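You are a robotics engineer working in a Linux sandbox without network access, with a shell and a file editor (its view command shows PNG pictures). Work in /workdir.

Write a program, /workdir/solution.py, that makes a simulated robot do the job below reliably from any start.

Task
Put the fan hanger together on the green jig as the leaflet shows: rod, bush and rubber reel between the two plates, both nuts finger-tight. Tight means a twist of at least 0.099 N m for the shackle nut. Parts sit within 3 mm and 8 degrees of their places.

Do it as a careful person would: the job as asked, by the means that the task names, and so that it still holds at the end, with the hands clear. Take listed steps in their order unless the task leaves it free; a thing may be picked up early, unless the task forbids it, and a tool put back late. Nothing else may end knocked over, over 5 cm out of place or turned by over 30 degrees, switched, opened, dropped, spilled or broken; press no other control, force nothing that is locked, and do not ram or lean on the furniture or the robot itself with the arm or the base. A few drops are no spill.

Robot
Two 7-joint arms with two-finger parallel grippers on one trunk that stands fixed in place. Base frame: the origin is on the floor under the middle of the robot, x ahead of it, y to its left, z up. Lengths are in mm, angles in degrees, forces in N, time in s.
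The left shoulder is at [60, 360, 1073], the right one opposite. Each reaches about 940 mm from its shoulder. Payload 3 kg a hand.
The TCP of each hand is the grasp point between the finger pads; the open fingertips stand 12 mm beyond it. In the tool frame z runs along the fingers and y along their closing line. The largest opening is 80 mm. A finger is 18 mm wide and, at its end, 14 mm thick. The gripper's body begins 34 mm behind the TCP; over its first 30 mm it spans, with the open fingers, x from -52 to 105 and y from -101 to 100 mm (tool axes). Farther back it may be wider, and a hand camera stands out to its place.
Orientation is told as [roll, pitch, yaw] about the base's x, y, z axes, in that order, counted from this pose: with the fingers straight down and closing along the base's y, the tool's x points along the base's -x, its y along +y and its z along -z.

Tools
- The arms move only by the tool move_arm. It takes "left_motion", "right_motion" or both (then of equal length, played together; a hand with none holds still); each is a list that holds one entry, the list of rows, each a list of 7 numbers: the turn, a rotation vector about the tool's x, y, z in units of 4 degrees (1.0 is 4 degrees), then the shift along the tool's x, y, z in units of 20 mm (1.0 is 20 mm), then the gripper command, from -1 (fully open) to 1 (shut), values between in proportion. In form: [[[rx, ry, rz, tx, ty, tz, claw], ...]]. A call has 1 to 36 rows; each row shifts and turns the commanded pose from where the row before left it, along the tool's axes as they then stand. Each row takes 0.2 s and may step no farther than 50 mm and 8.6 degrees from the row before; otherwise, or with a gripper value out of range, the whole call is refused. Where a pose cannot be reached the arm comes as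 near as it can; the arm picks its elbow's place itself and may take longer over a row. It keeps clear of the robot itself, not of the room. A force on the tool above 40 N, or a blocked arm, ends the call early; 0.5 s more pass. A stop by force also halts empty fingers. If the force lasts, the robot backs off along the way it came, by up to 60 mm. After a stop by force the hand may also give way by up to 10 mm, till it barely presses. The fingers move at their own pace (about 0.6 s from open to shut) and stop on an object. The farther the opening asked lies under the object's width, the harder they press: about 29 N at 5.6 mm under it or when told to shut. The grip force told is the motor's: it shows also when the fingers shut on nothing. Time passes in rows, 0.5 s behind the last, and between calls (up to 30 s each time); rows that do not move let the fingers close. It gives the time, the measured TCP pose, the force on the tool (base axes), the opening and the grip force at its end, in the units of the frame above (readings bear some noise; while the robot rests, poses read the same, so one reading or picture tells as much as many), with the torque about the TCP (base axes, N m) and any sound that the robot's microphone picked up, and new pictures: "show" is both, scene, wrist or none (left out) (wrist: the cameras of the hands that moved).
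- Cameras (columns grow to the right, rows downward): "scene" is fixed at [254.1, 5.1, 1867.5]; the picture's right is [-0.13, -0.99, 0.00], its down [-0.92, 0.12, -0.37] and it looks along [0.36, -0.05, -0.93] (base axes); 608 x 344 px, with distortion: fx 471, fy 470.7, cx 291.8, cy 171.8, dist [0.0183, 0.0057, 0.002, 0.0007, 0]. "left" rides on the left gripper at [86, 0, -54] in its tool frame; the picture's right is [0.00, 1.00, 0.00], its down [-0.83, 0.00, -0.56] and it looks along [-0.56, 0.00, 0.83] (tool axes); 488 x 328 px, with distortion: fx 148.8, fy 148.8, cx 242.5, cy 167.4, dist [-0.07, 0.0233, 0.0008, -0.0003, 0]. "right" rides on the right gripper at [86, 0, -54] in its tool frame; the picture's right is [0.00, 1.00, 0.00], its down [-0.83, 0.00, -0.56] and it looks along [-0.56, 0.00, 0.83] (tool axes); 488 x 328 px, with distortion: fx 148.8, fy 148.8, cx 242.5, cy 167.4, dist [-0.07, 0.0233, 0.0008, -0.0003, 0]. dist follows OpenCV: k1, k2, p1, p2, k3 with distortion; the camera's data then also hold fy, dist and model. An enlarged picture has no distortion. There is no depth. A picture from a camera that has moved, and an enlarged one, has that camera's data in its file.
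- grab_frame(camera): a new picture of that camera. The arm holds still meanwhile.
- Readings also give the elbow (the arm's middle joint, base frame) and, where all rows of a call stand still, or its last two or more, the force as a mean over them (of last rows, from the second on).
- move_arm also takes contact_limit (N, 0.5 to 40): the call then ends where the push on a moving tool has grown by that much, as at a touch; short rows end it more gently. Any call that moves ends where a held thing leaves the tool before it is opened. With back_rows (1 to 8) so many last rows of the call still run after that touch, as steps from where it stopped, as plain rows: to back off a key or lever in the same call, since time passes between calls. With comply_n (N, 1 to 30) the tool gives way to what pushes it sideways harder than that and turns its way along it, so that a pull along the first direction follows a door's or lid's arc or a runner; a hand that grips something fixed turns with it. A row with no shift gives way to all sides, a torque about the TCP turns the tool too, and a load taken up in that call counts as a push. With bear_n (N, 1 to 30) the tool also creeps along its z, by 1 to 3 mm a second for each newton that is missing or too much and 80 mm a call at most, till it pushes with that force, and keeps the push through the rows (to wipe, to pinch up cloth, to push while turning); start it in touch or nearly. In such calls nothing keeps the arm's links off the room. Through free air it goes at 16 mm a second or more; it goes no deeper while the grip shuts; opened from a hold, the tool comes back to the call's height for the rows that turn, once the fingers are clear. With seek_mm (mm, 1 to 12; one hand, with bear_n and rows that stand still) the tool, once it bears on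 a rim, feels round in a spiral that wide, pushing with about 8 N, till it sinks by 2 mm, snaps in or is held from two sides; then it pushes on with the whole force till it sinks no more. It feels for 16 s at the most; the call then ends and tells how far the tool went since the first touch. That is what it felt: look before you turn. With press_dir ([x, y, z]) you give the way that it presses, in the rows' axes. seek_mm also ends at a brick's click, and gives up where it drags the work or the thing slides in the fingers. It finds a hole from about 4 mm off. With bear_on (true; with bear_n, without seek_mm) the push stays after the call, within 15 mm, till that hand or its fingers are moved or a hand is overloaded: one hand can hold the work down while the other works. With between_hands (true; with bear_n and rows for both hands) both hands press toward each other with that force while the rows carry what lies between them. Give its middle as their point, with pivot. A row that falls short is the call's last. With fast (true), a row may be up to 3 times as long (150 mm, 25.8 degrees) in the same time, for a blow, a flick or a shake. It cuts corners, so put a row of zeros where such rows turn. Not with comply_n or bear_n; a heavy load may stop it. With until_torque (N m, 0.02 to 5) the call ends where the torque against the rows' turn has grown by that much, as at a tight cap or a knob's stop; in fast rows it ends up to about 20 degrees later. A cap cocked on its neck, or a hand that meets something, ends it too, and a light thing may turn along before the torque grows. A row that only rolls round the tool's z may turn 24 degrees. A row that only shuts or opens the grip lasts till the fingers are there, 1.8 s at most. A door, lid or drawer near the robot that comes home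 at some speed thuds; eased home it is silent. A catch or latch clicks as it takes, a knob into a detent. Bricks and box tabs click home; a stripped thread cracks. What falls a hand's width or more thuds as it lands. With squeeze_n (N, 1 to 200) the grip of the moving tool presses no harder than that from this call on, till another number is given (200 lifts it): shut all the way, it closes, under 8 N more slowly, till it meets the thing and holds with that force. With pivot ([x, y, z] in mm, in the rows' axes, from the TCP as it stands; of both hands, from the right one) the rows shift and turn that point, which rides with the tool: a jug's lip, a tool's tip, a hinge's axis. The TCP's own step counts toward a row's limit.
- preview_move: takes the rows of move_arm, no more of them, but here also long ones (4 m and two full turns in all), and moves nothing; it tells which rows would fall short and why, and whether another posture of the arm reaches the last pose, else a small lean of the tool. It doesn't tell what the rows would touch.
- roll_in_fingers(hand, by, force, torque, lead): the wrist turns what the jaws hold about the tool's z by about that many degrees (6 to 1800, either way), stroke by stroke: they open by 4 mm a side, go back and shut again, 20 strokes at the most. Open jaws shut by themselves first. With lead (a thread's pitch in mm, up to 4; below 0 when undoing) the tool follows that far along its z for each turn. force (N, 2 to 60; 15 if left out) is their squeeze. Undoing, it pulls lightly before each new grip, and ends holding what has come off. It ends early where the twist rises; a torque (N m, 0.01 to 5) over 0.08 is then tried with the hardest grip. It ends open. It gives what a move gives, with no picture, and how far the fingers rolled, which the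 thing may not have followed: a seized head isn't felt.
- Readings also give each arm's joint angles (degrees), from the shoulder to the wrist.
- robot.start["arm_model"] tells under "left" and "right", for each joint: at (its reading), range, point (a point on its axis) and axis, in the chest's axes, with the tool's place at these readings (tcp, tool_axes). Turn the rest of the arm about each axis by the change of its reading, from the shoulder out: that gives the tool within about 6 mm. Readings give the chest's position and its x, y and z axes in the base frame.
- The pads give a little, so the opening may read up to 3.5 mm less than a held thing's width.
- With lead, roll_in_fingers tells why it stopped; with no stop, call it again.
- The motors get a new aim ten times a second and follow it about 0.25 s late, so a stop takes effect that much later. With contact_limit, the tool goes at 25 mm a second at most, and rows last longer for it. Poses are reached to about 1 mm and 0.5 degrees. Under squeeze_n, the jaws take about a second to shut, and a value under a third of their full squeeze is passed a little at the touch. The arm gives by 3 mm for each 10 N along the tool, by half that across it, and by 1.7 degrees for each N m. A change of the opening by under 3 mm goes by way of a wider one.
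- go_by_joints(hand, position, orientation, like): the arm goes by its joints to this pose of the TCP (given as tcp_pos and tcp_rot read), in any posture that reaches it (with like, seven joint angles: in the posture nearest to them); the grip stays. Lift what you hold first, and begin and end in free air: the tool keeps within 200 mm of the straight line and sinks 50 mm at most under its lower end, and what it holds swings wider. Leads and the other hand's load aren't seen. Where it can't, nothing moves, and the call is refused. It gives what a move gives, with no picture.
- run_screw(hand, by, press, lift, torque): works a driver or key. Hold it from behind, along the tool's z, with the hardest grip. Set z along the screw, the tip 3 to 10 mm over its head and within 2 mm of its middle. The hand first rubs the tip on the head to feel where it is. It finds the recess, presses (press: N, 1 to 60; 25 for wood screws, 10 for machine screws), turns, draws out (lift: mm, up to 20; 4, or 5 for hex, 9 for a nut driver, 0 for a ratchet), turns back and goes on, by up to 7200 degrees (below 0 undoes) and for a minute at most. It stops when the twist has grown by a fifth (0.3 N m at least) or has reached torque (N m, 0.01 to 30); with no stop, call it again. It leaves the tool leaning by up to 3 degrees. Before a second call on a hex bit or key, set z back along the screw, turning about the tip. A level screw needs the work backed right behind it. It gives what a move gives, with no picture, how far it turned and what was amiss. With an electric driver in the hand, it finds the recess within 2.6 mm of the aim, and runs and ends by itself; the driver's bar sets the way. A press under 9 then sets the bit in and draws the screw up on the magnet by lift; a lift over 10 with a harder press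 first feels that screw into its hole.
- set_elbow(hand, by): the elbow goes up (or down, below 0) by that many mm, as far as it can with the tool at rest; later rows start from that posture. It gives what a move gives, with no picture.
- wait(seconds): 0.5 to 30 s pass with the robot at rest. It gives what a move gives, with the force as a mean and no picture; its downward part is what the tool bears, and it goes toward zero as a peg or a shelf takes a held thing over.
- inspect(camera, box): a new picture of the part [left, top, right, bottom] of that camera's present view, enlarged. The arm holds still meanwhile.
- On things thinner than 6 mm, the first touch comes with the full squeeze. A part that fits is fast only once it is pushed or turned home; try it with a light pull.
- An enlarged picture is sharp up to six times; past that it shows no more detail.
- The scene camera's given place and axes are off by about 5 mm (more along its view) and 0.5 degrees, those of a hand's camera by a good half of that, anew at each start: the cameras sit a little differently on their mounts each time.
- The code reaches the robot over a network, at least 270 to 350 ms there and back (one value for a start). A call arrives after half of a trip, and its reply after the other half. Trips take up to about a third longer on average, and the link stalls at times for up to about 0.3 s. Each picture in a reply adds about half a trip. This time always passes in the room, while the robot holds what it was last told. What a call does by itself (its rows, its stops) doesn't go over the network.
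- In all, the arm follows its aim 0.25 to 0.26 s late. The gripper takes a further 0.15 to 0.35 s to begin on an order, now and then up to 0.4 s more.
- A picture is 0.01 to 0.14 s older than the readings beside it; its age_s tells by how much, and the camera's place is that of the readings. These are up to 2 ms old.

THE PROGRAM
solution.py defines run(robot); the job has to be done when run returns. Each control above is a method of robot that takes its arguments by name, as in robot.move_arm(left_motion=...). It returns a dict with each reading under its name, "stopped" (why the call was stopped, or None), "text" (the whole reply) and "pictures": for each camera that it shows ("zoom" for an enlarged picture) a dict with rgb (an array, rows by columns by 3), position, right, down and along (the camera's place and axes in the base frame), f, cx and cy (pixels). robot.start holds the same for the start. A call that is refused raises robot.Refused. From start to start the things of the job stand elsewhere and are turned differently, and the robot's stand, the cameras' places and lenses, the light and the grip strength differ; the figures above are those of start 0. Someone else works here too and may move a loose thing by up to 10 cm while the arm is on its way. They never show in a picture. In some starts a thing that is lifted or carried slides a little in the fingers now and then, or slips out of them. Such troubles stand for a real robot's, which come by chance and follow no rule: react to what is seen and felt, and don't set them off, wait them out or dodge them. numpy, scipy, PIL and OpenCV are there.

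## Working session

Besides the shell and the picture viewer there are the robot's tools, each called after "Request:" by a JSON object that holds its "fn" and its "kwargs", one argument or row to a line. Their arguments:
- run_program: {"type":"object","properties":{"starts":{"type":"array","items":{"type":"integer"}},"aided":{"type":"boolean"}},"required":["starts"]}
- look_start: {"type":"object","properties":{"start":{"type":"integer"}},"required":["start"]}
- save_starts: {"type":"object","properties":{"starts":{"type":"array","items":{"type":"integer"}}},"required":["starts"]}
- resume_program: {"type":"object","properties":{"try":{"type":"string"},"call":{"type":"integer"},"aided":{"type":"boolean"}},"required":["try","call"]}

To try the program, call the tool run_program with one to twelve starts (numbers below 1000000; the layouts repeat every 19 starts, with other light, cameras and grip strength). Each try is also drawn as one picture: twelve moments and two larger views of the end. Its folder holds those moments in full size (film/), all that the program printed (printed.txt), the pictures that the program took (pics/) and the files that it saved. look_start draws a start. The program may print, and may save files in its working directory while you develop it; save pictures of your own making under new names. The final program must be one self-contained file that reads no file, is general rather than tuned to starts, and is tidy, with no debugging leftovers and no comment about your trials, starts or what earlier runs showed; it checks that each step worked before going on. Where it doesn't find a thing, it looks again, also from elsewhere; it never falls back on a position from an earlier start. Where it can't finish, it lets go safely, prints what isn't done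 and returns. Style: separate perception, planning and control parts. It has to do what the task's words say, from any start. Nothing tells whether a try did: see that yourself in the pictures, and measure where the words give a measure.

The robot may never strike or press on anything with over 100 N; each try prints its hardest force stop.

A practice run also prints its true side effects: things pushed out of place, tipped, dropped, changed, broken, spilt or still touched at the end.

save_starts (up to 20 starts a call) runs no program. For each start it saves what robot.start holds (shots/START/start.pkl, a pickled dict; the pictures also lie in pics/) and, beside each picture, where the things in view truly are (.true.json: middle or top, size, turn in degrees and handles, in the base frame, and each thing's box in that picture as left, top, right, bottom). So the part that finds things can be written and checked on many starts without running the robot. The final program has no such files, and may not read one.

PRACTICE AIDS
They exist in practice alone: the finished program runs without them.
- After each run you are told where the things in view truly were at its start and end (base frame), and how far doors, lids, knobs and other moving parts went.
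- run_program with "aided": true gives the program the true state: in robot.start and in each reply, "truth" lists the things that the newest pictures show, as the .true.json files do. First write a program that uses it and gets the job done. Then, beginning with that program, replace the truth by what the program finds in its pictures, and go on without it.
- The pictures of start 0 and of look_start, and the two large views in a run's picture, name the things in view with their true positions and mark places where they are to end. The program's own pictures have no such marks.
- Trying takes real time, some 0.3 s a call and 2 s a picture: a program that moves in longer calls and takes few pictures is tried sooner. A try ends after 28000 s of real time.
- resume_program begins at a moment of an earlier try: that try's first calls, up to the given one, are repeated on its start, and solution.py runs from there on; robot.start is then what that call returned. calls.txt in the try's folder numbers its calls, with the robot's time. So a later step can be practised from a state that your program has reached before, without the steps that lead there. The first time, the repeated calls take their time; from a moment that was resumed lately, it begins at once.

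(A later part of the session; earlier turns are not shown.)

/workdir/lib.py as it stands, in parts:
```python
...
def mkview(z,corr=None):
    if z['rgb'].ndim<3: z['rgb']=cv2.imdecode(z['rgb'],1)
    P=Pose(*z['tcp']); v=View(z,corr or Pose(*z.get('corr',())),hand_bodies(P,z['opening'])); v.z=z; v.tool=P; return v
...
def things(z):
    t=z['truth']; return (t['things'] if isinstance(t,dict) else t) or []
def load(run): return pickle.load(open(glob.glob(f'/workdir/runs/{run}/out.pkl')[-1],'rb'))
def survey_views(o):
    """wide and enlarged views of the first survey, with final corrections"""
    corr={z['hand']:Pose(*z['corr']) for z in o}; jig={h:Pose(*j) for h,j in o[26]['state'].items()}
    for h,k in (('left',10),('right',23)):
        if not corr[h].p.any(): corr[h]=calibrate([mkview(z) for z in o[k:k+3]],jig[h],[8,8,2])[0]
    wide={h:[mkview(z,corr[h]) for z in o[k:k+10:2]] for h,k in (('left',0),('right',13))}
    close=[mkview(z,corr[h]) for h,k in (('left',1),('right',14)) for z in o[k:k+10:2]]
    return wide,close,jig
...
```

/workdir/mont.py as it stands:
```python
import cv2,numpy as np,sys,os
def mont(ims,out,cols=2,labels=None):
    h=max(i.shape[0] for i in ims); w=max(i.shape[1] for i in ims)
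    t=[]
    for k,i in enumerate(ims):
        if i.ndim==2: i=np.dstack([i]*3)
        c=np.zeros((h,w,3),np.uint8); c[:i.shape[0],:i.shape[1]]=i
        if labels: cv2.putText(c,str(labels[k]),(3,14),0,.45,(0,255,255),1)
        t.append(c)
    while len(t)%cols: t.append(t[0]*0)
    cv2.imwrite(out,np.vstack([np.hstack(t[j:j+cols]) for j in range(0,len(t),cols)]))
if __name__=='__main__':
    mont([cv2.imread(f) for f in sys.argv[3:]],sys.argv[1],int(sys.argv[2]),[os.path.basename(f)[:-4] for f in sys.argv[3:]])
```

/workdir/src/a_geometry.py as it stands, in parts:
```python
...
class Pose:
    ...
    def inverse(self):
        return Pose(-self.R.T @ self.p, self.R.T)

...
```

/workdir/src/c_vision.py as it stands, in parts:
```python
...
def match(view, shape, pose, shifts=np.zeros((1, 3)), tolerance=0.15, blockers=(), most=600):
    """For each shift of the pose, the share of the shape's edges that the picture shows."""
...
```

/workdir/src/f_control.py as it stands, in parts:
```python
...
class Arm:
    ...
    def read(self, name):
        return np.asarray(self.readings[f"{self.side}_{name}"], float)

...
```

```bash
cd /workdir && cat src/f_control.py
```

```text
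# ======================================================================================
# Control: the arms, and the job step by step
# ======================================================================================

class Setback(Exception):
    """Something went wrong that another try may mend."""


@dataclass
class Station:
    """A place from which the bench was surveyed, and what it showed."""
    side: str
    tool: Pose
    view: View


class Arm:
    def __init__(self, robot, side):
        self.robot, self.side, self.readings = robot, side, robot.start
        self.asked_opening = 80.0
        self.correction = Pose()
        self.calibrated = False
        self.kind = None                  # what it holds
        self.gripped = self.held = None   # its pose in the tool's frame, at first and now

    def read(self, name):
        return np.asarray(self.readings[f"{self.side}_{name}"], float)

    @property
    def tool(self):
        axes = Rotation.from_euler("xyz", self.read("tcp_rot"), degrees=True).as_matrix()
        return Pose(self.read("tcp_pos"), axes @ DOWN)

    @property
    def load(self):
        return Part(self.kind, self.tool @ self.held)

    @property
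    def points(self):
        points = hand_points(float(self.read("opening")))
        return np.vstack([points, load_points(self.kind, self.held)]) if self.kind else points

    def play(self, steps, **limits):
        """Plays steps given in the tool's frame. Tells whether one of the limits ended them."""
        claw = 1 - self.asked_opening / 40
        rows = [np.round([*turn_vector(step.R) / 4, *step.p / 20, claw], 6).tolist() for step in steps]
        self.readings = self.robot.move_arm(**{f"{self.side}_motion": [rows]}, **limits)
        stopped = self.readings["stopped"] or ""
        slipped = "left the tool" in stopped
        if self.kind and (slipped or self.read("opening") < self.kind.width - 4.5):
            name = self.kind.name
            self.let_go()
            raise Setback(f"the {name} is not in the fingers")
        if stopped and not slipped and "asked" not in stopped:
            raise Setback(stopped)
        return "asked" in stopped

    def follow(self, poses, **limits):
        for first in range(0, len(poses), 36):
            chunk = [self.tool, *poses[first:first + 36]]
            if first:
                self.expect(poses[first - 1])
            if self.play([a.inverse() @ b for a, b in itertools.pairwise(chunk)], **limits):
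                return True
        return False

    def expect(self, pose):
        if np.linalg.norm(self.tool.p - pose.p) > 9 or angle_between(self.tool.R[:, 1], pose.R[:, 1]) > 4:
            raise Setback(f"the {self.side} arm fell short")

    def move(self, pose, step=20.0):
        self.follow([*between(self.side, self.tool, pose, step), pose])
        self.expect(pose)

    def feel(self, pose, step, limit=4.0):
        """Moves slowly, exactly and yielding sideways. Tells whether it touched something."""
        return self.follow(between(self.side, self.tool, pose, step), contact_limit=limit, comply_n=4)

    def grip(self, opening):
        self.asked_opening = opening
        self.play([Pose()])

    def let_go(self):
        opening, self.kind = self.kind.opening, None
        self.grip(opening)

    def view(self, picture):
        return View(picture, self.correction, hand_bodies(self.tool, float(self.read("opening"))))

    def glance(self):
        return self.view(self.robot.grab_frame(camera=self.side)["pictures"][self.side])

    def enlarge(self, frame):
        return self.view(self.robot.inspect(camera=self.side, box=frame)["pictures"]["zoom"])

    def look(self, point, extent):
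        """An enlarged view of what lies within extent of a point."""
        picture = self.robot.start["pictures"][self.side]
        local = (self.tool @ CAMERA_MOUNT @ self.correction).inverse()(point)
        middle = cv2.projectPoints(local[None], np.zeros(3), np.zeros(3), *lens(picture))[0].ravel()
        size = np.array(np.shape(picture["rgb"])[1::-1])
        half = size / 2 * np.clip(2 * extent * picture["f"] / max(local[2], 30) / size[1], 1 / 6, 0.9)
        middle = np.clip(middle, half, size - half)
        return self.enlarge(np.rint([*(middle - half), *(middle + half)]).astype(int).tolist())


class Fitter:
    """Does the job, checking each move by sight or touch."""

    TRIES = 9
    FRAME = [122, 38, 363, 200]                 # the bench in a hand's picture from on high
    SEATED_TWIST, TIGHT_TWIST = 0.09, 0.18      # N m
    PROBES = ((0, 0), (1, 0), (-1, 0), (0, 1), (0, -1), (1, 1), (-1, -1), (1, -1), (-1, 1),
              (2, 0), (-2, 0), (0, 2), (0, -2))

    def __init__(self, robot):
        self.robot = robot
        self.arms = {side: Arm(robot, side) for side in SIGN}
        self.arm = self.arms["right"]
        self.scene = Scene()
        self.planner = Planner(self.scene)
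        self.bar = None
        self.surveys = 0
        self.stations = []        # those of the first survey
        self.tight = set()
        self.sought = None        # the part being fetched, as it lay

    # ---- getting about

    @property
    def hands(self):
        return {side: arm.tool for side, arm in self.arms.items()}

    def travel(self, pose):
        arm = self.arm
        arm.follow([*self.planner.route(arm.side, arm.tool, pose, arm.points), pose])
        arm.expect(pose)

    def park(self):
        self.travel(Pose([390, 480 * SIGN[self.arm.side], 1100], DOWN))

    def use(self, side):
        if side != self.arm.side:
            self.park()
            self.arm = self.arms[side]
        return self.arm

    def rise(self):
        self.arm.move(lifted_to(self.arm.tool, CLEAR, self.arm.points), 10)

    # ---- finding things

    def find_bar(self):
        """Finds the jig by its colour, in the first pictures or from other places."""
        views = [View(picture) for picture in self.robot.start["pictures"].values()]
        for x, y in itertools.product((480, 600), (-200, 0, 200)):
            bars = [bar for view in views for bar in green_bars(view)]
            if bars:
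                return min(bars, key=lambda bar: sum(flat_distance(bar.p, other.p) for other in bars))
            arm = self.use("left" if y > 0 else "right")
            self.travel(Pose([x, y, 1100], DOWN))
            views = [arm.glance()]
        raise Setback("the jig is not to be seen")

    def calibrate(self, jig):
        """Measures the jig and the hand camera's place on the hand."""
        arm = self.arm
        along = min((-26, 30, 90, 150),
                    key=lambda x: x + 8 * max(flat_distance(jig(x * X), shoulder(arm.side)) - 795, 0))
        views = []
        for roll in SIGN[arm.side] * np.array([115, 0, -115]):
            self.travel(upright_tool(arm.side, jig([along, 0, 95]), roll))
            views.append(arm.look(jig([along, 0, 8]), 70 if along < 0 else 95))
        for shift in ((0, 0, 0), *ring(7, 0, 6)):
            correction, measured = calibrate(views, jig.shifted(shift), [8, 8, 2])
            if min(match(view, JIG, measured)[0] for view in views) > 0.7:
                arm.correction, arm.calibrated, self.scene.jig[arm.side] = correction, True, measured
                return
        raise Setback("the jig does not show clearly from close by")

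    def survey(self):
        """Looks over the whole bench from above, each time from other places."""
        scene, stations, points = self.scene, [], []
        self.bar = self.bar or self.find_bar()
        ahead, aside = ((-50, 0), (-85, 25), (-25, -25))[self.surveys % 3]
        self.surveys += 1
        for side in sorted(SIGN, key=lambda side: side != self.arm.side):
            arm, wide, enlarged = self.use(side), [], []
            arm.asked_opening = 80.0
            for k in range(5):
                offset = [ahead - 50 * (k % 2), SIGN[side] * (310 - 70 * k) + aside, 260]
                tool = Pose(upright_tool(side, self.bar.p + offset, 0).p, DOWN)
                self.travel(tool)
                wide.append(arm.glance())
                enlarged.append(arm.enlarge(self.FRAME))
                stations.append(Station(side, tool, enlarged[-1]))
            if not arm.calibrated:
                jig = next(iter(scene.jig.values()), None) or find_jig(enlarged, self.bar)
                if jig is None:
                    self.bar = None
                    raise Setback("the green thing is not the jig")
                scene.set_surface(surface_points(wide))
                self.calibrate(jig)
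                for view in wide + enlarged:
                    view.correct(arm.correction)
            points.append(surface_points(wide))
        scene.loose = []
        scene.set_surface(np.vstack(points))
        views = [station.view for station in stations]
        scene.add_parts(Overlay(views, self.bar.p - 40 * X, (230, 520)), side)
        self.stations = self.stations or stations
        scene.laid_out = scene.laid_out or [Part(part.kind, part.pose) for part in scene.loose]

    def look_for(self, kind, places):
        """Looks for a stray part where the bench has changed since the first survey, and at places."""
        scene, examined = self.scene, []

        def distance(station):
            return flat_distance(station.view.camera.p + 100 * X, places[0]) + 60 * (station.side != side)

        side = self.arm.side
        stations = sorted(self.stations, key=distance)
        for station in sorted(stations, key=lambda station: station.side != stations[0].side):
            arm = self.use(station.side)
            arm.asked_opening = 80.0
            self.travel(station.tool)
            others = scene.loose + scene.assembly(arm.side)
            spots = []
            for spot in changed_spots(station.view, arm.enlarge(self.FRAME), scene.laid_out + others) + places:
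                if all(flat_distance(spot, other) > 14 for other in examined + spots):
                    spots.append(spot)
            if not spots:
                continue
            examined += spots
            extent = 1.4 * kind.radius + 25
            views = [arm.look(spot, extent) for spot in spots]
            self.travel(next(other.tool for other in stations if other.side == arm.side
                             and flat_distance(other.tool.p, station.tool.p) > 100))
            for spot, view in zip(spots, views):
                part = recognize([view, arm.look(spot, extent)], kind, spot, others, scene.bodies(arm.side))
                if part:
                    scene.loose.insert(0, part)
                    return

    def plan(self, step):
        """The best transfer of any part that would do for a step."""
        if not any(part.kind is step.kind for part in self.scene.loose):
            self.survey()
        for part in self.scene.loose:
            transfer = part.kind is step.kind and self.planner.transfer(part, step, self.hands, SIGN)
            if transfer:
                return transfer
        self.scene.loose = [part for part in self.scene.loose if part.kind is not step.kind]
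        raise Setback(f"no {step.kind.name} is to be seen within reach")

    # ---- taking a part

    def sight(self, part, views):
        """Takes one more view of a loose part and measures it anew."""
        views.append(self.arm.look(part.pose(part.kind.focus), part.kind.extent + 5))
        pose = locate(views, part)
        if pose is None:
            self.scene.mistaken.append(part)
            raise Setback(f"the {part.kind.name} is not where it was seen")
        part.pose = pose

    def approach(self, transfer, step):
        """Measures a part from close by. Gives the transfer as planned anew from there."""
        arm, part, views = self.use(transfer.side), transfer.part, []
        arm.asked_opening = part.kind.opening
        part.pose = transfer.tool @ transfer.held
        try:
            self.travel(self.planner.lookout(transfer))
            self.sight(part, views)
            transfer = self.planner.transfer(part, step, self.hands, [arm.side]) or transfer
            part.pose = transfer.tool @ transfer.held
            self.travel(lifted_to(transfer.tool.shifted(30 * Z), CLEAR, arm.points))
            if arm.feel(transfer.tool.shifted(16 * Z), 5, 5.0):
                raise Setback(f"the hand met something over the {part.kind.name}")
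            self.sight(part, views)
        finally:
            self.planner.shunned.append((arm.side, transfer.tool))
        return transfer

    def take(self, transfer):
        """Feels the open fingers down beside a part, grips it and lifts it."""
        arm, part, kind = self.arm, transfer.part, transfer.part.kind
        tool = part.pose @ transfer.held.inverse()
        for aside in (0, 0.45, -0.45):
            target = tool @ Pose(aside * kind.play * Y)
            arm.feel(target.shifted((arm.tool.p[2] + 1.5 - target.p[2]) * Z), 2.5, 10.0)
            if not arm.feel(target, 2.5, 5.0) or arm.tool.p[2] < tool.p[2] + 2.5:
                break
        if arm.tool(FINGERTIPS)[:, 2].min() > part.pose(kind.holds[0])[2] - 1.5:
            raise Setback(f"the fingers met something beside the {kind.name}")
        self.scene.loose.remove(part)
        arm.kind, arm.held = kind, transfer.held
        arm.grip(0.0)
        held = arm.tool.inverse() @ part.pose
        arm.gripped = arm.held = held.shifted(-held(kind.holds[0])[1] * Y)
        self.planner.shunned.pop()
        self.rise()

    def check_hold(self, blockers=()):
        """Measures how the part sits in the fingers, and tells whether it shows there."""
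        arm = self.arm
        view = arm.look(arm.load.pose(arm.kind.focus), arm.kind.extent)
        held = locate_held(view, arm.kind, arm.tool, arm.gripped, blockers)
        arm.held = held or arm.held
        return held is not None

    # ---- putting it down

    def easiest(self, targets):
        arm = self.arm
        cost, target = self.planner.best_target(arm.side, arm.kind, arm.held, targets,
                                                self.planner.terrain(arm.side))
        if cost == np.inf:
            raise Setback(f"the {arm.kind.name} cannot be put there as it is held")
        return target

    def hover(self, targets):
        """Carries the part over the easiest of the targets, and gives that."""
        arm, target = self.arm, self.easiest(targets)
        self.travel(lifted_to(target @ arm.held.inverse(), CLEAR + 3, arm.points))
        return target

    def set_down(self, targets):
        """Lowers the part in the hand till it touches, and lets go."""
        arm, target = self.arm, self.hover(targets)
        self.check_hold()
        tool = target @ arm.held.inverse()
        if not arm.feel(tool.shifted(10 * Z), 4):
            arm.feel(tool.shifted(-4 * Z), 1.2, 3.0)
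        part = Part(arm.kind, target, askew=True)
        if part.tilt < arm.kind.settles + 1 and target.p[2] < BENCH + 0.5:
            part = Part(arm.kind, Pose(target.p, turn(unit(np.cross(target.R[:, 2], Z)), part.tilt) @ target.R))
        self.scene.loose.insert(0, part)
        self.sought = None
        arm.let_go()
        self.rise()

    def put_aside(self):
        """Empties the hand: where its part came from, or else on a free spot."""
        arm = self.arm
        try:
            targets = [self.easiest([self.sought.pose])]
        except Setback:
            lowest = self.sought.foot - self.sought.pose.p[2]
            spot = self.planner.free_spot(arm.load, arm.tool.p) - lowest * Z
            targets = turns_about_z(Pose(spot, self.sought.pose.R), 180, 20)
        self.rise()
        self.set_down(targets)

    def sight_seat(self, step, seat):
        """The seat as it follows from a look at the jig and at the parts that guide this one."""
        arm, scene = self.arm, self.scene
        in_jig = scene.jig[arm.side].inverse() @ seat
        view = arm.look(scene.jig[arm.side]([in_jig(arm.kind.mouth)[0], 0, step.entry / 2 + 6]), 38)
        scene.refit_jig(arm.side, view, [arm.load.body])
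        for guide in step.guides:
            pose = scene.see_fitted(arm.side, view, guide, scene.fitted[guide],
                                    [0.4, 0.4, 0, 0, 0, 0], [arm.load.body]) or scene.fitted[guide]
            in_jig = in_jig.shifted((pose.p - guide.place) * [1, 1, 0] / len(step.guides))
        return scene.jig[arm.side] @ in_jig

    def insert(self, step, seats):
        """Feels the part in the hand onto its guide and down to its seat, and lets go."""
        arm, kind = self.arm, step.kind
        seat = self.hover(seats)
        if not self.check_hold():
            raise Setback(f"the {kind.name} does not sit in the fingers as it should")
        seat = self.sight_seat(step, seat)
        depth = BENCH + step.entry - seat(kind.mouth)[2]
        stride = 1.4 if step.guides else 0.55

        def height():
            return (arm.load.pose(kind.mouth) - seat(kind.mouth))[2]

        def bring(target, level, pace, limit=4.0):
            return arm.feel(target.shifted(level * Z) @ arm.held.inverse(), pace, limit)

        bring(seat, depth + 5, 4)
        for probe in self.PROBES:
            target = seat.shifted(turn(Z, tool_yaw(arm.tool)) @ [*probe, 0] * stride)
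            bring(target, depth + 2, 1.5, 10.0)
            touched = bring(target, -5, 1.5)
            self.check_hold(self.scene.bodies(arm.side))
            fingertips = arm.tool(FINGERTIPS)[:, 2].min() - seat(kind.mouth)[2]
            if touched and min(height(), fingertips) < 2.0:
                arm.let_go()
                self.rise()
                return seat
            arm.feel(arm.tool.shifted((depth + 2 - height()) * Z), 4, 20.0)
        raise Setback(f"the {step.name} does not go into its place")

    def sits(self, step, pose):
        """Tells by sight whether a step's part sits at a pose in the jig's frame."""
        arm, kind = self.arm, step.kind
        view = arm.look((self.scene.jig[arm.side] @ pose)(kind.focus), kind.extent + 3)
        spin = {ROUND: 0, 60: 10}.get(kind.period, 1)
        seen = self.scene.see_fitted(arm.side, view, step, pose, [0.5, 0.5, 1.5, 0.5, 0.5, spin])
        if seen is None or np.linalg.norm(seen(kind.mouth) - pose(kind.mouth)) > 2.5:
            return False
        self.scene.fitted[step] = seen
        return True

    def confirm(self, step, pose):
        """Makes sure that a step's part sits in its place, if need be from other sides."""
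        arm, rolls = self.arm, [0, 70, -70]
        while not self.sits(step, pose):
            if not rolls:
                raise Setback(f"the {step.name} is not seen in its place")
            point = (self.scene.jig[arm.side] @ pose)(step.kind.focus)
            self.travel(upright_tool(arm.side, point + 70 * Z, rolls.pop(0)))

    def fit_part(self):
        """Fits the part of the first step that is not done, if need be by way of a free spot."""
        step = self.scene.next_step
        for _ in range(6):
            transfer = self.plan(step)
            self.sought = transfer.part
            transfer = self.approach(transfer, step)
            seat = self.planner.seat_of(self.arm.side, transfer.part, step)
            if seat:
                self.scene.loose.remove(transfer.part)
                self.rise()
            else:
                self.take(transfer)
                if not transfer.direct:
                    self.set_down(transfer.targets)
                    continue
                seat = self.insert(step, transfer.targets)
            self.confirm(step, self.scene.jig[self.arm.side].inverse() @ seat)
            self.sought = None
            return
        raise Setback(f"there is no way to bring the {step.kind.name} to its place")

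    def recover(self):
        """After a setback: empties the hand, and looks for what has gone astray or been knocked."""
        arm, scene = self.arm, self.scene
        if arm.kind:
            self.put_aside()
        elif arm.asked_opening == 0:
            arm.grip(NUT.opening)
        self.rise()
        if self.sought:
            lost, self.sought = self.sought, None
            scene.loose = [part for part in scene.loose if part is not lost]
            self.look_for(lost.kind, [np.array([*arm.tool.p[:2], BENCH + 25]), lost.middle,
                                      scene.jig[arm.side](scene.next_step.place)])
            if all(step.kind is BOLT for step in scene.fitted):
                self.review(list(scene.fitted))

    def review(self, steps):
        """Makes sure that the parts of some finished steps are still in their places."""
        for step in steps:
            pose = self.scene.fitted.pop(step)
            self.sought = Part(step.kind, self.scene.jig[self.arm.side] @ pose)
            self.confirm(step, pose)
            self.sought = None

    # ---- the nuts

    def screw(self, grip, foot, degrees, sink, pace, twist):
        """Turns the tool clockwise about a nut, sinking. Tells whether the twist rose to the limit."""
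        count = int(abs(degrees) / pace) + 1
        along = Pose(foot - sink / count * Z, turn(Z, -degrees / count)) @ Pose(-foot)
        return any(self.arm.play([grip.inverse() @ along @ grip] * min(count - done, 36), until_torque=twist)
                   for done in range(0, count, 36))

    def tighten(self, step):
        """Runs a nut down stroke by stroke till it sits on the plate and bears the full twist."""
        choice = self.planner.strokes(step, self.arm.side)
        if not choice:
            self.survey()
            raise Setback(f"no hand has room to turn the {step.name}")
        side, lean, highest, lowest = choice
        arm, scene = self.use(side), self.scene
        pace, seated = 7.5 if lean else 22.0, step in self.tight

        def next_grip():
            nut = scene.jig[side] @ scene.fitted[step]
            yaw = highest - (highest - heading(nut.R[:, 0])) % 60
            return nut_grip(nut.p, yaw, lean), nut.p, yaw

        def watch_nut():
            if not any(self.sits(step, scene.fitted[step].spun(a)) for a in (0, 20, -20)):
                raise Setback(f"the {step.name} is not seen on its bolt")

        arm.asked_opening = NUT.opening
        self.travel(lifted_to(next_grip()[0], CLEAR))
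        scene.refit_jig(side, arm.look(scene.jig[side]([step.place[0], 0, 20]), 45))
        for _ in range(60):
            watch_nut()
            grip, foot, yaw = next_grip()
            if arm.feel(grip, 4, 8.0) and arm.tool.p[2] > grip.p[2] + 3:
                raise Setback(f"the fingers met something beside the {step.name}")
            arm.grip(0.0)
            if abs(arm.read("opening") - NUT.width) > 2.5:
                raise Setback(f"the fingers missed the {step.name}")
            room = min(yaw - lowest, 90) if seated else yaw - lowest
            limits = (2.5, self.TIGHT_TWIST) if seated else (pace, self.SEATED_TWIST)
            stopped = self.screw(grip, foot, room, room / 360 * THREAD_LEAD, *limits)
            turned = (yaw - tool_yaw(arm.tool) + 20) % 360 - 20
            arm.grip(NUT.opening)
            sunk = turned / 360 * THREAD_LEAD
            scene.fitted[step] = scene.fitted[step].spun(-turned).shifted(-sunk * Z)
            if seated and stopped:
                break
            seated = stopped
            arm.play([Pose(6 * Z @ arm.tool.R)])
            if self.screw(grip, foot, yaw - turned - next_grip()[2], 0, pace, self.SEATED_TWIST):
                raise Setback(f"the open fingers met something by the {step.name}")
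        else:
            raise Setback(f"the {step.name} does not get tight")
        watch_nut()
        self.rise()
        if scene.fitted[step].p[2] > NUT_SEAT + 1.5:
            raise Setback(f"the {step.name} binds before it reaches the plate")
        self.tight.add(step)

    # ---- the whole job

    def persist(self, action, *arguments):
        for attempt in itertools.count(1):
            try:
                if attempt > 1:
                    self.recover()
                return action(*arguments)
            except (Setback, self.robot.Refused) as setback:
                if attempt == self.TRIES:
                    raise
                print(f"Trying again: {setback}")

    def assemble(self):
        """Follows the leaflet; at the end the first nut is tried again, as the plate may settle."""
        self.persist(self.use, "left")
        self.persist(self.survey)
        for step in STEPS:
            while step not in self.scene.fitted:
                self.persist(self.fit_part)
            if step.kind is NUT:
                self.persist(self.tighten, step)
        self.persist(self.tighten, STEPS[-2])
        self.review(STEPS[-4:])

    def withdraw(self):
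        """Leaves the work with empty hands."""
        if not self.arm.kind:
            self.sought = None
        self.recover()
        self.park()


def run(robot):
    fitter = Fitter(robot)
    for stage in (fitter.assemble, lambda: fitter.persist(fitter.withdraw)):
        try:
            stage()
        except (Setback, robot.Refused) as setback:
            print(f"Giving up: {setback}")
    undone = [f"{step.name} not fitted" for step in STEPS if step not in fitter.scene.fitted]
    undone += [f"{step.name} not tight" for step in STEPS if step.kind is NUT and step not in fitter.tight]
    print("Not done: " + ", ".join(undone) if undone else "The hanger is together and both nuts are tight.")
```

```bash
cd /workdir && cat mk.sh dbg.py drop.py cfg.py lib.py ed.py lg.sh lp.sh shw.py; cat t20.py t21.py t22.py t18.py; ls runs | tail -40
```

```text
cat src/*.py $1 > solution.py; python3 -c "exec(open('solution.py').read())"


# ---------------- development wrapper (not part of the final program)
import pickle,time,traceback,functools
np.set_printoptions(precision=2,suppress=True,linewidth=200)
def S(p): return f"{p.p}{Rotation.from_matrix(p.R).as_euler('xyz',degrees=True).round(1)}".replace('  ',' ')
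def ST(p): return f"{p.p.round(1)} yaw {tool_yaw(p):.0f} lean {np.degrees(np.arcsin(p.R[2,0])):.0f}"
class DBG: log=None; pics=[]; calls=0; t=0; truth=None; depth=0; fitter=None; notes=[]; t0=time.time()
def L(*a):
    a=[" ".join(" ".join(map(str,a)).split(" ")).replace("[ ","[")]; a=[__import__("re").sub(r"(?<=\S) +"," ",a[0])]
    if DBG.log is None: DBG.log=open('log.txt','w')
    print(f'[{DBG.calls} {DBG.t:.0f}s p{len(DBG.pics)-1}]',*a,file=DBG.log,flush=True)
def TR(name,near=None):
    t=DBG.truth; t=(t['things'] if isinstance(t,dict) else t) or []
    t=[x for x in t if x['name'].endswith(name)]
    if near is not None and t: t=[min(t,key=lambda x:np.linalg.norm(x['centre']-near))]; return f"truth-est {(t[0]['centre']-near).round(1)} yaw {t[0]['yaw']} tilt {t[0]['tilt']}"
    return [(x['centre'],x['yaw'],x['tilt']) for x in t] or ''
class Spy:
    def __init__(s,r): s._r=r; s.start=r.start; s.Refused=r.Refused
    def __getattr__(s,n):
        f=getattr(s._r,n)
        def g(**k):
            try: o=f(**k)
            except Exception as e: L('REFUSED',n,e); raise
            DBG.calls+=1; DBG.t=o.get('time_s',DBG.t)
            if n in('inspect','grab_frame'):
                a=DBG.fitter.arms[k['camera']]; z=dict(list(o['pictures'].values())[0]); DBG.truth=o.get('truth')
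                z['rgb']=cv2.imencode('.jpg',np.asarray(z['rgb'],np.uint8),[cv2.IMWRITE_JPEG_QUALITY,98,cv2.IMWRITE_JPEG_SAMPLING_FACTOR,cv2.IMWRITE_JPEG_SAMPLING_FACTOR_444])[1]
                DBG.pics.append(dict(z,tag=n,hand=a.side,tcp=(a.tool.p,a.tool.R),opening=float(a.read('opening')),corr=(a.correction.p,a.correction.R),truth=DBG.truth,marks=[],state={s:(j.p,j.R) for s,j in DBG.fitter.scene.jig.items()},fitted={s.name:(j.p,j.R) for s,j in DBG.fitter.scene.fitted.items()}))
            if n=='move_arm':
                h='left' if 'left_motion' in k else 'right'
                if (o['stopped'] and 'as much as was asked' not in o['stopped']) or 'until_torque' in k: L('    mv',len(k[h+'_motion'][0]),o[h+'_tcp_pos'],o[h+'_tcp_rot'],'F',o[h+'_force'],o[h+'_ft_torque'],'o',o[h+'_opening'],(o['stopped'] or '').split('; the comm')[0].replace('the force on the tool changed by as much as was asked','TOUCH'))
                ex=[l for l in o['text'].split('\n') if l and not l.startswith(('left','right','chest','time_s','stopped','hardest','stops so'))]
                if ex: L('    TEXT',ex); DBG.notes.append(f'{DBG.calls}:{ex[0][:60]}')
            return o
        return g
def mark(kind,*poses):
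    for p in poses:
        if p is not None: DBG.pics[-1]['marks'].append((kind.name,p.p,p.R))
def hook(owner,name,before=None,after=None):
    f=owner[name] if isinstance(owner,dict) else getattr(owner,name)
    @functools.wraps(f)
    def g(*a,**k):
        if before: before(*a,**k)
        t=time.process_time(); r=f(*a,**k); DBG.dt=time.process_time()-t
        if after: after(r,*a,**k)
        return r
    owner.__setitem__(name,g) if isinstance(owner,dict) else setattr(owner,name,g)
G=globals()
def _loc(r,views,part,*a):
    mark(part.kind,part.pose,r)
    L('  locate',part.kind.name,*( (S(r),'moved',r.p-part.pose.p,match(views[-1],part.kind.shape,r),TR(part.kind.name,Part(part.kind,r).middle)) if r else ('NONE',S(part.pose),TR(part.kind.name))))
hook(G,'locate',after=_loc)
def _held(r,view,kind,tool,held,*a):
    mark(kind,tool@held,r and tool@r)
    if not r: return L('  held NONE',TR(kind.name,Part(kind,tool@held).middle))
    A=turn(Z,tool_yaw(tool)).T@tool.R
    L('  held',kind.name,'d',A@(r(kind.mouth)-held(kind.mouth)),A@turn_vector(r.R@held.R.T),match(view,kind.shape,tool@r),TR(kind.name,Part(kind,tool@r).middle))
hook(G,'locate_held',after=_held)
hook(G,'calibrate',after=lambda r,views,*a:L('calibrate',S(r[0]),S(r[1]),[match(v,JIG,r[1])[0].round(2).item() for v in views]))
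hook(Scene,'add_parts',after=lambda r,s,*a:L(f'parts {DBG.dt:.0f}s',*[f'\n      {p.kind.name} {S(p.pose)}' for p in s.loose]))
def _sf(r,s,side,view,step,pose,fr,blockers=()):
    J=s.jig[side]; mark(step.kind,J@pose,r and J@r)
    L('  fitted',step.name,*((S(r),'d',r.p-pose.p,match(view,step.kind.shape,J@r,blockers=[*blockers,*s.bodies(side,step)]),TR(step.kind.name,Part(step.kind,J@r).middle)) if r else ('NONE',TR(step.kind.name))))
hook(Scene,'see_fitted',after=_sf)
hook(Scene,'refit_jig',after=lambda r,s,side,*a:L('  jig',S(s.jig[side])))
hook(Planner,'transfer',after=lambda r,s,part,*a:L(f' plan {DBG.dt:.1f}s',part.kind.name,*((r.side,'direct' if r.direct else f'relay {r.targets[0].p}',f'cost {r.cost:.0f}',ST(r.tool)) if r else ('NONE',))))
hook(Planner,'strokes',after=lambda r,*a:L(' strokes',r))
hook(Fitter,'hover',after=lambda r,s,*a:L(' hover',ST(s.arm.tool),'o',s.arm.read('opening')))
hook(Arm,'feel',after=lambda r,s,t,*a:L('    feel',ST(s.tool),'err',(s.tool.p-t.p).round(1),'F',s.read('force'),'TOUCH' if r else ''))
def _g0(s,o): DBG.p=s.tool.p
hook(Arm,'grip',before=_g0,after=lambda r,s,o:L('    grip',o,s.read('opening'),s.read('finger_force'),'jump',s.tool.p-DBG.p,'F',s.read('force')))
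hook(Arm,'expect',before=lambda s,p:np.linalg.norm(s.tool.p-p.p)+angle_between(s.tool.R[:,1],p.R[:,1])>4 and L('  SHORT',s.side,ST(s.tool),'want',ST(p),spare_reach(s.side,p),wrist_roll(s.side,p),s.read('joint angles')))
Fitter.TRIES=4
hook(Arm,'let_go',before=lambda s:L('  let go, mouth',s.load.pose(s.kind.mouth)))
hook(Fitter,'fit_part',before=lambda s:L('STEP',s.scene.next_step.name))
hook(Fitter,'tighten',before=lambda s,step,*a:L('TIGHTEN',step.name))
hook(Fitter,'survey',before=lambda s:L('SURVEY'))
hook(Fitter,'look_for',before=lambda s,k,p:L('LOOK FOR',k.name,*[x.round() for x in p]))
hook(G,'changed_spots',after=lambda r,*a:L('  changes',*[x[:2].round() for x in r]))
def _rec(r,views,kind,spot,*a):
    mark(kind,r and r.pose); DBG.pics[-1]['rec']=(views[0].idx,kind.name,spot)
    L(f'  recognize {DBG.dt:.0f}s',kind.name,spot.round(),*((S(r.pose),f'tilt {r.tilt:.0f}',[match(v,*r.body,blockers=a[1])[0].round(2).item() for v in views],TR(kind.name,r.middle)) if r else ('NONE',TR(kind.name))))
hook(G,'recognize',after=_rec)
hook(Arm,'view',after=lambda r,*a:setattr(r,'idx',len(DBG.pics)-1))
hook(Fitter,'__init__',after=lambda r,s,*a:setattr(DBG,'fitter',s))
Setback.__init__=lambda s,m:(Exception.__init__(s,m),L('SETBACK',m))[0]
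_run=run
def run(robot):
    try: _run(Spy(robot))
    except Exception: L(traceback.format_exc()); print('CRASH',traceback.format_exc()[-400:])
    L('END',time.time()-DBG.t0,time.process_time())
    if DBG.notes: print(DBG.notes[:6])
    pickle.dump(DBG.pics,open('out.pkl','wb'))

# ---------------- practice only: lets parts fall on the way
Fitter.TRIES=6
class DROP: done=set(); rng=None; armed=False
_hover=Fitter.hover; _follow=Arm.follow
def hover(s,t):
    st=s.scene.next_step
    DROP.rng=DROP.rng or np.random.default_rng(int(abs(s.robot.start['pictures']['scene']['position'][0])*100)+SEED)
    DROP.armed=st.name not in DROP.done and DROP.rng.random()<CHANCE.get(st.kind.name,0); DROP.done.add(st.name)
    return _hover(s,t)
def follow(s,poses,**k):
    if not DROP.armed: return _follow(s,poses,**k)
    DROP.armed=False; n=min(int(DROP.rng.uniform(0,1.25)*len(poses)),len(poses)); L('DROP',s.kind.name,n,len(poses))
    poses=poses+[poses[-1]]*4
    if n>26: _follow(s,poses[:n-8]); poses=poses[n-8:]; n=8
    ch=[s.tool,*poses[:n+4]]
    rows=[[*turn_vector(d.R)/4,*d.p/20,1. if i<n else 1-(s.kind.width+5)/40] for i,d in enumerate(a.inverse()@b for a,b in itertools.pairwise(ch))]
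    s.readings=s.robot.move_arm(**{s.side+'_motion':[np.array(rows).tolist()]})
    s.play([Pose()]); raise RuntimeError('no drop')
Fitter.hover=hover; Arm.follow=follow
SEED=0; CHANCE=dict(bolt=.4,plate=.45,bush=.6,reel=.6,rod=.8,nut=.7)
import pickle,glob,time,os,sys
for f in sorted(glob.glob('/workdir/src/*.py')): exec(compile(open(f).read(),f,'exec'))
from mont import mont
np.set_printoptions(precision=2,suppress=True,linewidth=170)
def S(p): return f"{p.p} {Rotation.from_matrix(p.R).as_euler('xyz',degrees=True)}"
def ST(p): return f"yaw {tool_yaw(p):.0f} lean {np.degrees(np.arcsin(p.R[2,0])):.0f}"
JJ=pickle.load(open('/workdir/jigs.pkl','rb')); KN={k.name:k for k in KINDS}
def mkview(z,corr=None):
    if z['rgb'].ndim<3: z['rgb']=cv2.imdecode(z['rgb'],1)
    P=Pose(*z['tcp']); v=View(z,corr or Pose(*z.get('corr',())),hand_bodies(P,z['opening'])); v.z=z; v.tool=P; return v
def draw(view,items,blockers=(),k=1,gamma=1):
    im=cv2.resize((255*(view.rgb[...,::-1]/255)**gamma).astype(np.uint8),None,fx=k,fy=k,interpolation=cv2.INTER_CUBIC)
    for shape,pose,*c in items:
        for u in ((view.outline(shape,pose,blockers)[1]+.5)*k-.5).round().astype(int): im[u[1],u[0]]=c[0] if c else (255,255,0)
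    return im
def things(z):
    t=z['truth']; return (t['things'] if isinstance(t,dict) else t) or []
def load(run): return pickle.load(open(glob.glob(f'/workdir/runs/{run}/out.pkl')[-1],'rb'))
def survey_views(o):
    """wide and enlarged views of the first survey, with final corrections"""
    corr={z['hand']:Pose(*z['corr']) for z in o}; jig={h:Pose(*j) for h,j in o[26]['state'].items()}
    for h,k in (('left',10),('right',23)):
        if not corr[h].p.any(): corr[h]=calibrate([mkview(z) for z in o[k:k+3]],jig[h],[8,8,2])[0]
    wide={h:[mkview(z,corr[h]) for z in o[k:k+10:2]] for h,k in (('left',0),('right',13))}
    close=[mkview(z,corr[h]) for h,k in (('left',1),('right',14)) for z in o[k:k+10:2]]
    return wide,close,jig
def real_scene(run):
    o=load(run); wide,close,jig=survey_views(o); f=f'/workdir/runs/{run}/surf.npy'
    if not os.path.exists(f): np.save(f,np.vstack([surface_points(w) for w in wide.values()]))
    sc=Scene(); sc.jig=jig; sc.set_surface(np.load(f)); ov=Overlay(close,jig['left'](58*X)-40*X,(230,520))
    sc.add_parts(ov,'right'); return sc,ov
def rep(path,*pairs):
    s=open('/workdir/'+path).read()
    for a,b in zip(pairs[::2],pairs[1::2]):
        assert s.count(a)==1,(s.count(a),a)
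        s=s.replace(a,b)
    open('/workdir/'+path,'w').write(s)
def span(path,a,b,new):
    s=open('/workdir/'+path).read(); assert s.count(a)==1,(s.count(a),a); i=s.index(a); j=s.index(b,i) if b else len(s)
    open('/workdir/'+path,'w').write(s[:i]+new+s[j:])
# lg.sh run from to
awk -v a=$2 -v b=$3 '/^\[/{n=substr($1,2)+0} n>=a&&n<=b' runs/$1/log.txt | sed 's/  */ /g; s/the force on the tool changed by as much as was asked/TOUCH/; s/stopped in row/r/; s/ (left hand)//; s/ (right hand)//; s/\.0\([],]\)/\1/g' | cut -c1-${4:-190}
# lp.sh run fromPic toPic [width]
awk -v a=$2 -v b=$3 '/^\[/{n=substr($3,2)+0} n>=a&&n<=b' runs/$1/log.txt | grep -v "^ " | sed -E 's/  */ /g; s/^\[[0-9]+ [0-9]+s //; s/stopped in row/r/; s/ \((left|right) hand\)//; s/\.0?([], ])/\1/g; s/truth-est/d/' | cut -c1-${4:-170}
from lib import *
ims=[];lab=[]
for a in sys.argv[2:]:
    s,idx=a.split('='); o=load(f'{sys.argv[1]}_start{s}')
    for i in map(int,idx.split(',')):
        v=mkview(o[i]); ims.append(cv2.resize(draw(v,[(KN[n].shape,Pose(p,R),(0,0,255) if j==0 else (255,255,0)) for j,(n,p,R) in list(enumerate(o[i]['marks']))[-1:]],gamma=.8),(366,246),interpolation=cv2.INTER_AREA)); lab.append(f'{s}:{i}')
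for im,l in zip(ims,lab): cv2.putText(im,l,(2,14),0,.5,(0,255,255))
c=min(4,len(ims)); ims+=[ims[0]*0]*(-len(ims)%c)
cv2.imwrite('v/a.png',np.vstack([np.hstack(ims[i:i+c]) for i in range(0,len(ims),c)]))
from lib import *
o=load('018_start6'); wide,close,jig=survey_views(o)
late=[mkview(z) for z in o[96:115:2]]
ims=[]
for k in (3,4,8,9):
    a=close[k]; b=min([v for v in late if v.z['hand']==a.z['hand']],key=lambda v:np.linalg.norm(v.camera.p-a.camera.p)); print(b.camera.p-a.camera.p)
    w=warp(a.tone,a.from_plane(805)@np.linalg.inv(b.from_plane(805)),b.size)
    d=b.tone-w; print(np.median(d,axis=(0,1)))
    d-=np.median(d,axis=(0,1))
    ims+=[b.rgb[...,::-1].astype(np.uint8),np.clip(128+400*d[...,::-1],0,255).astype(np.uint8)]
    K=np.ones((3,3)); now=w+d
    e=np.linalg.norm(now-np.clip(now,cv2.erode(w,K),cv2.dilate(w,K)),axis=2)
    ims.append(cv2.applyColorMap(np.clip(e*500,0,255).astype(np.uint8),cv2.COLORMAP_JET))
mont(ims,'v/a.png',3,list(range(12)))
from lib import *
o=load('018_start6'); sc,ov=real_scene('018_start6'); close=ov.views
late=[mkview(z) for z in o[96:115:2]]
for n,p in o[-1]['fitted'].items(): sc.fitted[next(s for s in STEPS if s.name==n)]=Pose(*p)
B=[]
for a in close:
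    b=min([v for v in late if v.z['hand']==a.z['hand']],key=lambda v:np.linalg.norm(v.camera.p-a.camera.p)); B.append(b)
    sp=changed_spots(a,b,sc.loose+sc.assembly('left')); print(sp)
t=time.time(); r=recognize([B[4],B[2]],REEL,sp[0],[],sc.bodies('left')); print(time.time()-t,r and (r.middle,S(r.pose)))
from lib import *
o=load('019_start106')
for x in things(o[125])+things(o[97]):
    if 'wooden' in x['name']: print({k:v for k,v in x.items() if k!='box'})
def ortho(v,P,z,hx,hy,k=3):
    A=np.array([[1/k,0,-hx],[0,-1/k,hy],[0,0,1]]); M=np.eye(3); M[:2,:2]=P.R[:2,:2]; M[:2,2]=P.p[:2]
    im=warp(v.rgb,v.from_plane(z)@M@A,(int(2*hx*k),int(2*hy*k)))[...,::-1].astype(np.uint8).copy()
    for x in range(-120,121,10):
        for y in range(-120,121,10): cv2.circle(im,(int((x+hx)*k),int((hy-y)*k)),1 if x%50 or y%50 else 3,(255,255,0),-1)
    return im
B=Pose([705,295,800],turn(Z,-90)); R=Pose([690,-36,800],turn(Z,-62))
top=np.hstack([ortho(mkview(o[i]),B,z,60,80) for i,z in ((125,806),(122,806),(125,816),(122,816))])
o=load('019_start107'); R=Pose([660,-196,800],turn(Z,-97))
idx=[i for i in range(85,96) if o[i]['f']<900]; print([(i,round(o[i]['f'])) for i in idx])
bot=np.hstack([ortho(mkview(o[i]),R,z,120,35) for i,z in ((95,806),(95,824))])
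cv2.imwrite('v/a.png',np.vstack([top,bot]))
from lib import *
sc,ov=real_scene(sys.argv[1]); pl=Planner(sc); J=sc.jig['left']; k=int(sys.argv[2])
for st in STEPS[:k]:
    sc.loose.remove(next(p for p in sc.loose if p.kind is st.kind)); sc.fitted[st]=Pose(st.place)
st=STEPS[k]; part=next(p for p in sc.loose if p.kind is st.kind)
bt=Planner.best_transfer
def spy(self,part,hands,tf):
    for h in hands:
        r=bt(self,part,{h:hands[h]},tf)
        if r:
            T=self.terrain(h,part); pts=hand_points(part.kind.opening); c,g=self.best_target(h,part.kind,r.held,r.targets,T); t2=g@r.held.inverse()
            print(h,f'{r.cost:.0f}',*[f'| {t.p.round()} {ST(t)} strain {strain(h,t):.0f} hand {T.crowding(t(pts)):.0f} all {T.crowding(arm_points(h,t,pts)):.0f}' for t in (r.tool,t2)])
    return bt(self,part,hands,tf)
Planner.best_transfer=spy
r=pl.transfer(part,st,{h:Pose(J.p+80*Z if h=='left' else [390,480*SIGN[h],1100],DOWN) for h in SIGN},SIGN); print(r.side,r.direct,r.cost)
013_start15
013_start3
013_start4
013_start5
013_start7
014_start0
014_start2
014_start7
014_start9
015_start0
015_start9
016_start9
017_start0
017_start14
017_start2
017_start4
017_start7
017_start9
018_start1
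018_start10
018_start11
018_start12
018_start13
018_start15
018_start18
018_start3
018_start4
018_start5
018_start6
018_start8
019_start100
019_start101
019_start102
019_start103
019_start104
019_start105
019_start106
019_start107
019_start108
019_start109
```

```bash
cd /workdir && sh mk.sh && cat > t23.py <<'E'
from lib import *
# collect all station re-views in run 019 with the truth
import re
cases=[]
for run in sorted(glob.glob('runs/019_*')):
    run=os.path.basename(run); o=load(run); wide,close,jig=survey_views(o)
    log=open(f'runs/{run}/log.txt').read().split('\n'); kind=None
    for l in log:
        m=re.match(r'\[\d+ \d+s p(\d+)\] (.*)',l)
        if not m: continue
        if 'LOOK FOR' in l: kind=l.split('LOOK FOR ')[1].split()[0]; first=int(m[1])
        if ' changes' in l:
            i=int(m[1]); v=mkview(o[i]); a=min([c for c in close if c.z['hand']==v.z['hand']],key=lambda c:np.linalg.norm(c.camera.p-v.camera.p))
            t0={x['name']:x for z in o[:26] for x in things(z)}
            cases.append((run,i,kind,first))
            J=jig[v.z['hand']]
            st=[(x['name'],np.round(J.inverse()(x['centre'])).tolist(),x['tilt']) for x in things(o[i]) if x['name'].endswith(kind) and min(np.linalg.norm(np.array(x['centre'])-y['centre']) for z in o[:26] for y in things(z))>3]
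            print(run,i,kind,first,st)
pickle.dump(cases,open('chg.pkl','wb'))
E
python3 t23.py | awk '{k=$1 $4; c[k]++; if(c[k]<=1) print}' | cut -c1-220
```

```text
019_start100 55 reel 54 [('rubber hanger reel', [109.0, 10.0, 15.0], 0)]
019_start100 70 rod 69 [('white down rod', [105.0, -8.0, 15.0], 11)]
019_start100 85 plate 84 [('shackle plate', [-25.0, 1.0, 14.0], 0), ('shackle plate', [-93.0, -31.0, 7.0], 28)]
019_start100 93 plate 92 [('shackle plate', [-25.0, 1.0, 14.0], 0), ('shackle plate', [-93.0, -31.0, 7.0], 28)]
019_start100 102 plate 101 [('shackle plate', [-25.0, 1.0, 14.0], 0), ('shackle plate', [-93.0, -31.0, 7.0], 28)]
019_start100 112 plate 111 [('shackle plate', [-25.0, 1.0, 14.0], 0), ('shackle plate', [-93.0, -31.0, 7.0], 28)]
019_start100 120 plate 119 [('shackle plate', [-25.0, 1.0, 14.0], 0), ('shackle plate', [-93.0, -31.0, 7.0], 28)]
019_start101 28 bolt 27 [('shackle bolt', [-99.0, -68.0, 5.0], 94)]
019_start101 40 bolt 39 [('shackle bolt', [-99.0, -68.0, 5.0], 94)]
019_start101 80 reel 79 [('rubber hanger reel', [152.0, -42.0, 19.0], 90)]
019_start101 89 reel 88 [('rubber hanger reel', [152.0, -42.0, 19.0], 90)]
019_start101 111 rod 110 [('white down rod', [102.0, -10.0, 26.0], 4)]
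019_start102 39 bolt 38 [('shackle bolt', [-52.0, -0.0, 30.0], 0), ('shackle bolt', [-91.0, -27.0, 22.0], 0)]
019_start102 72 rod 71 [('white down rod', [99.0, 17.0, 18.0], 13)]
019_start102 87 plate 86 [('shackle plate', [-96.0, 21.0, 1.0], 0), ('shackle plate', [-26.0, -0.0, 14.0], 0)]
019_start102 96 plate 95 [('shackle plate', [-96.0, 21.0, 1.0], 0), ('shackle plate', [-25.0, -0.0, 14.0], 0)]
019_start102 103 plate 102 [('shackle plate', [-96.0, 21.0, 1.0], 0), ('shackle plate', [-25.0, -0.0, 14.0], 0)]
019_start102 111 plate 110 [('shackle plate', [-96.0, 21.0, 1.0], 0), ('shackle plate', [-25.0, -0.0, 14.0], 0)]
019_start102 118 plate 117 [('shackle plate', [-96.0, 21.0, 1.0], 0), ('shackle plate', [-25.0, -0.0, 14.0], 0)]
019_start103 28 bolt 27 [('shackle bolt', [-72.0, -1.0, 34.0], 0)]
019_start103 47 plate 46 [('shackle plate', [-31.0, -44.0, 1.0], 180)]
019_start103 57 bolt 56 [('shackle bolt', [-57.0, -17.0, 16.0], 90), ('shackle bolt', [-1.0, 18.0, 16.0], 90)]
019_start103 65 bolt 64 [('shackle bolt', [-57.0, -17.0, 16.0], 90), ('shackle bolt', [-1.0, 18.0, 16.0], 90)]
019_start104 28 bolt 27 [('shackle bolt', [33.0, -23.0, 9.0], 85)]
019_start104 36 bolt 35 [('shackle bolt', [33.0, -23.0, 9.0], 85)]
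019_start104 43 bolt 42 [('shackle bolt', [33.0, -23.0, 9.0], 85)]
019_start104 50 bolt 49 [('shackle bolt', [34.0, -22.0, 9.0], 85)]
019_start104 57 bolt 56 [('shackle bolt', [33.0, -23.0, 9.0], 85)]
019_start105 28 bolt 27 [('shackle bolt', [-71.0, -1.0, 16.0], 90)]
019_start105 62 reel 61 [('rubber hanger reel', [231.0, -31.0, 19.0], 90)]
019_start105 79 rod 78 [('white down rod', [91.0, -46.0, 18.0], 9)]
019_start105 101 nut 100 [('shackle nut', [-78.0, -22.0, 16.0], 0)]
019_start105 131 nut 130 [('shackle nut', [-122.0, -111.0, 4.0], 0), ('shackle nut', [-52.0, 0.0, 44.0], 1)]
019_start105 143 nut 142 [('shackle nut', [-122.0, -111.0, 4.0], 0), ('shackle nut', [-52.0, 0.0, 44.0], 1)]
019_start105 155 nut 154 [('shackle nut', [-122.0, -111.0, 4.0], 0), ('shackle nut', [-52.0, 0.0, 44.0], 1)]
019_start105 167 nut 166 [('shackle nut', [88.0, -42.0, 4.0], 0), ('shackle nut', [-52.0, 0.0, 44.0], 1)]
019_start105 178 nut 177 [('shackle nut', [88.0, -42.0, 4.0], 0), ('shackle nut', [-52.0, 0.0, 44.0], 1)]
019_start106 28 bolt 27 [('shackle bolt', [-30.0, -83.0, 5.0], 94)]
019_start106 51 bolt 50 [('shackle bolt', [-34.0, 6.0, 34.0], 0), ('shackle bolt', [-52.0, 0.0, 30.0], 0)]
019_start106 66 plate 65 [('shackle plate', [-26.0, -1.0, 14.0], 0)]
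019_start106 85 reel 84 [('rubber hanger reel', [-52.0, 0.0, 26.0], 0)]
019_start106 96 rod 95 [('white down rod', [119.0, -46.0, 11.0], 36)]
019_start106 118 plate 117 [('shackle plate', [-140.0, -60.0, 7.0], 12), ('shackle plate', [-26.0, -1.0, 14.0], 0)]
019_start106 128 plate 127 [('shackle plate', [-140.0, -60.0, 7.0], 12), ('shackle plate', [-26.0, -1.0, 14.0], 0)]
019_start106 136 plate 135 [('shackle plate', [-140.0, -60.0, 7.0], 12), ('shackle plate', [-26.0, -1.0, 14.0], 0)]
019_start106 145 plate 144 [('shackle plate', [-140.0, -59.0, 7.0], 12), ('shackle plate', [-26.0, -1.0, 14.0], 0)]
019_start106 154 plate 153 [('shackle plate', [-140.0, -59.0, 7.0], 12), ('shackle plate', [-26.0, -1.0, 14.0], 0)]
019_start107 46 bush 45 [('brass reel bush', [150.0, -141.0, 6.0], 90)]
019_start107 59 bush 58 [('brass reel bush', [44.0, -154.0, 6.0], 90)]
019_start107 75 reel 74 [('rubber hanger reel', [242.0, 12.0, 10.0], 180)]
019_start107 89 rod 88 [('white down rod', [102.0, -0.0, 27.0], 2)]
019_start107 110 nut 109 [('shackle nut', [-31.0, -57.0, 4.0], 0)]
019_start107 139 nut 138 [('shackle nut', [3.0, -39.0, 4.0], 0), ('shackle nut', [-53.0, -1.0, 44.0], 1)]
019_start107 152 nut 151 [('shackle nut', [3.0, -39.0, 4.0], 0), ('shackle nut', [-53.0, -1.0, 44.0], 1)]
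019_start107 160 nut 159 [('shackle nut', [4.0, -39.0, 4.0], 0), ('shackle nut', [-52.0, -1.0, 44.0], 1)]
019_start107 168 nut 167 [('shackle nut', [4.0, -39.0, 4.0], 0), ('shackle nut', [-52.0, -1.0, 44.0], 1)]
019_start107 175 nut 174 [('shackle nut', [4.0, -39.0, 4.0], 0), ('shackle nut', [-52.0, -1.0, 44.0], 1)]
019_start108 28 bolt 27 [('shackle bolt', [-92.0, -26.0, 22.0], 0)]
019_start108 58 bush 57 []
019_start108 70 bush 69 [('brass reel bush', [-39.0, 68.0, 6.0], 90)]
019_start108 80 bush 79 [('brass reel bush', [-39.0, 68.0, 6.0], 90)]
019_start108 93 bush 92 [('brass reel bush', [-39.0, 68.0, 6.0], 90)]
019_start108 104 bush 103 [('brass reel bush', [-39.0, 68.0, 6.0], 90)]
019_start109 36 bolt 35 [('shackle bolt', [-24.0, -1.0, 17.0], 94), ('shackle bolt', [-52.0, 0.0, 30.0], 0)]
019_start109 43 bolt 42 [('shackle bolt', [68.0, 10.0, 10.0], 94), ('shackle bolt', [-52.0, 0.0, 30.0], 0)]
019_start109 67 bolt 66 [('shackle bolt', [146.0, -154.0, 5.0], 94), ('shackle bolt', [-52.0, -2.0, 30.0], 0)]
019_start109 86 plate 85 [('shackle plate', [-74.0, -50.0, 1.0], 0)]
019_start109 98 plate 97 [('shackle plate', [-74.0, -50.0, 1.0], 0)]
019_start109 107 plate 106 [('shackle plate', [-74.0, -50.0, 1.0], 0)]
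019_start109 116 plate 115 [('shackle plate', [-74.0, -50.0, 1.0], 0)]
019_start109 125 plate 124 [('shackle plate', [-74.0, -50.0, 1.0], 0)]
```

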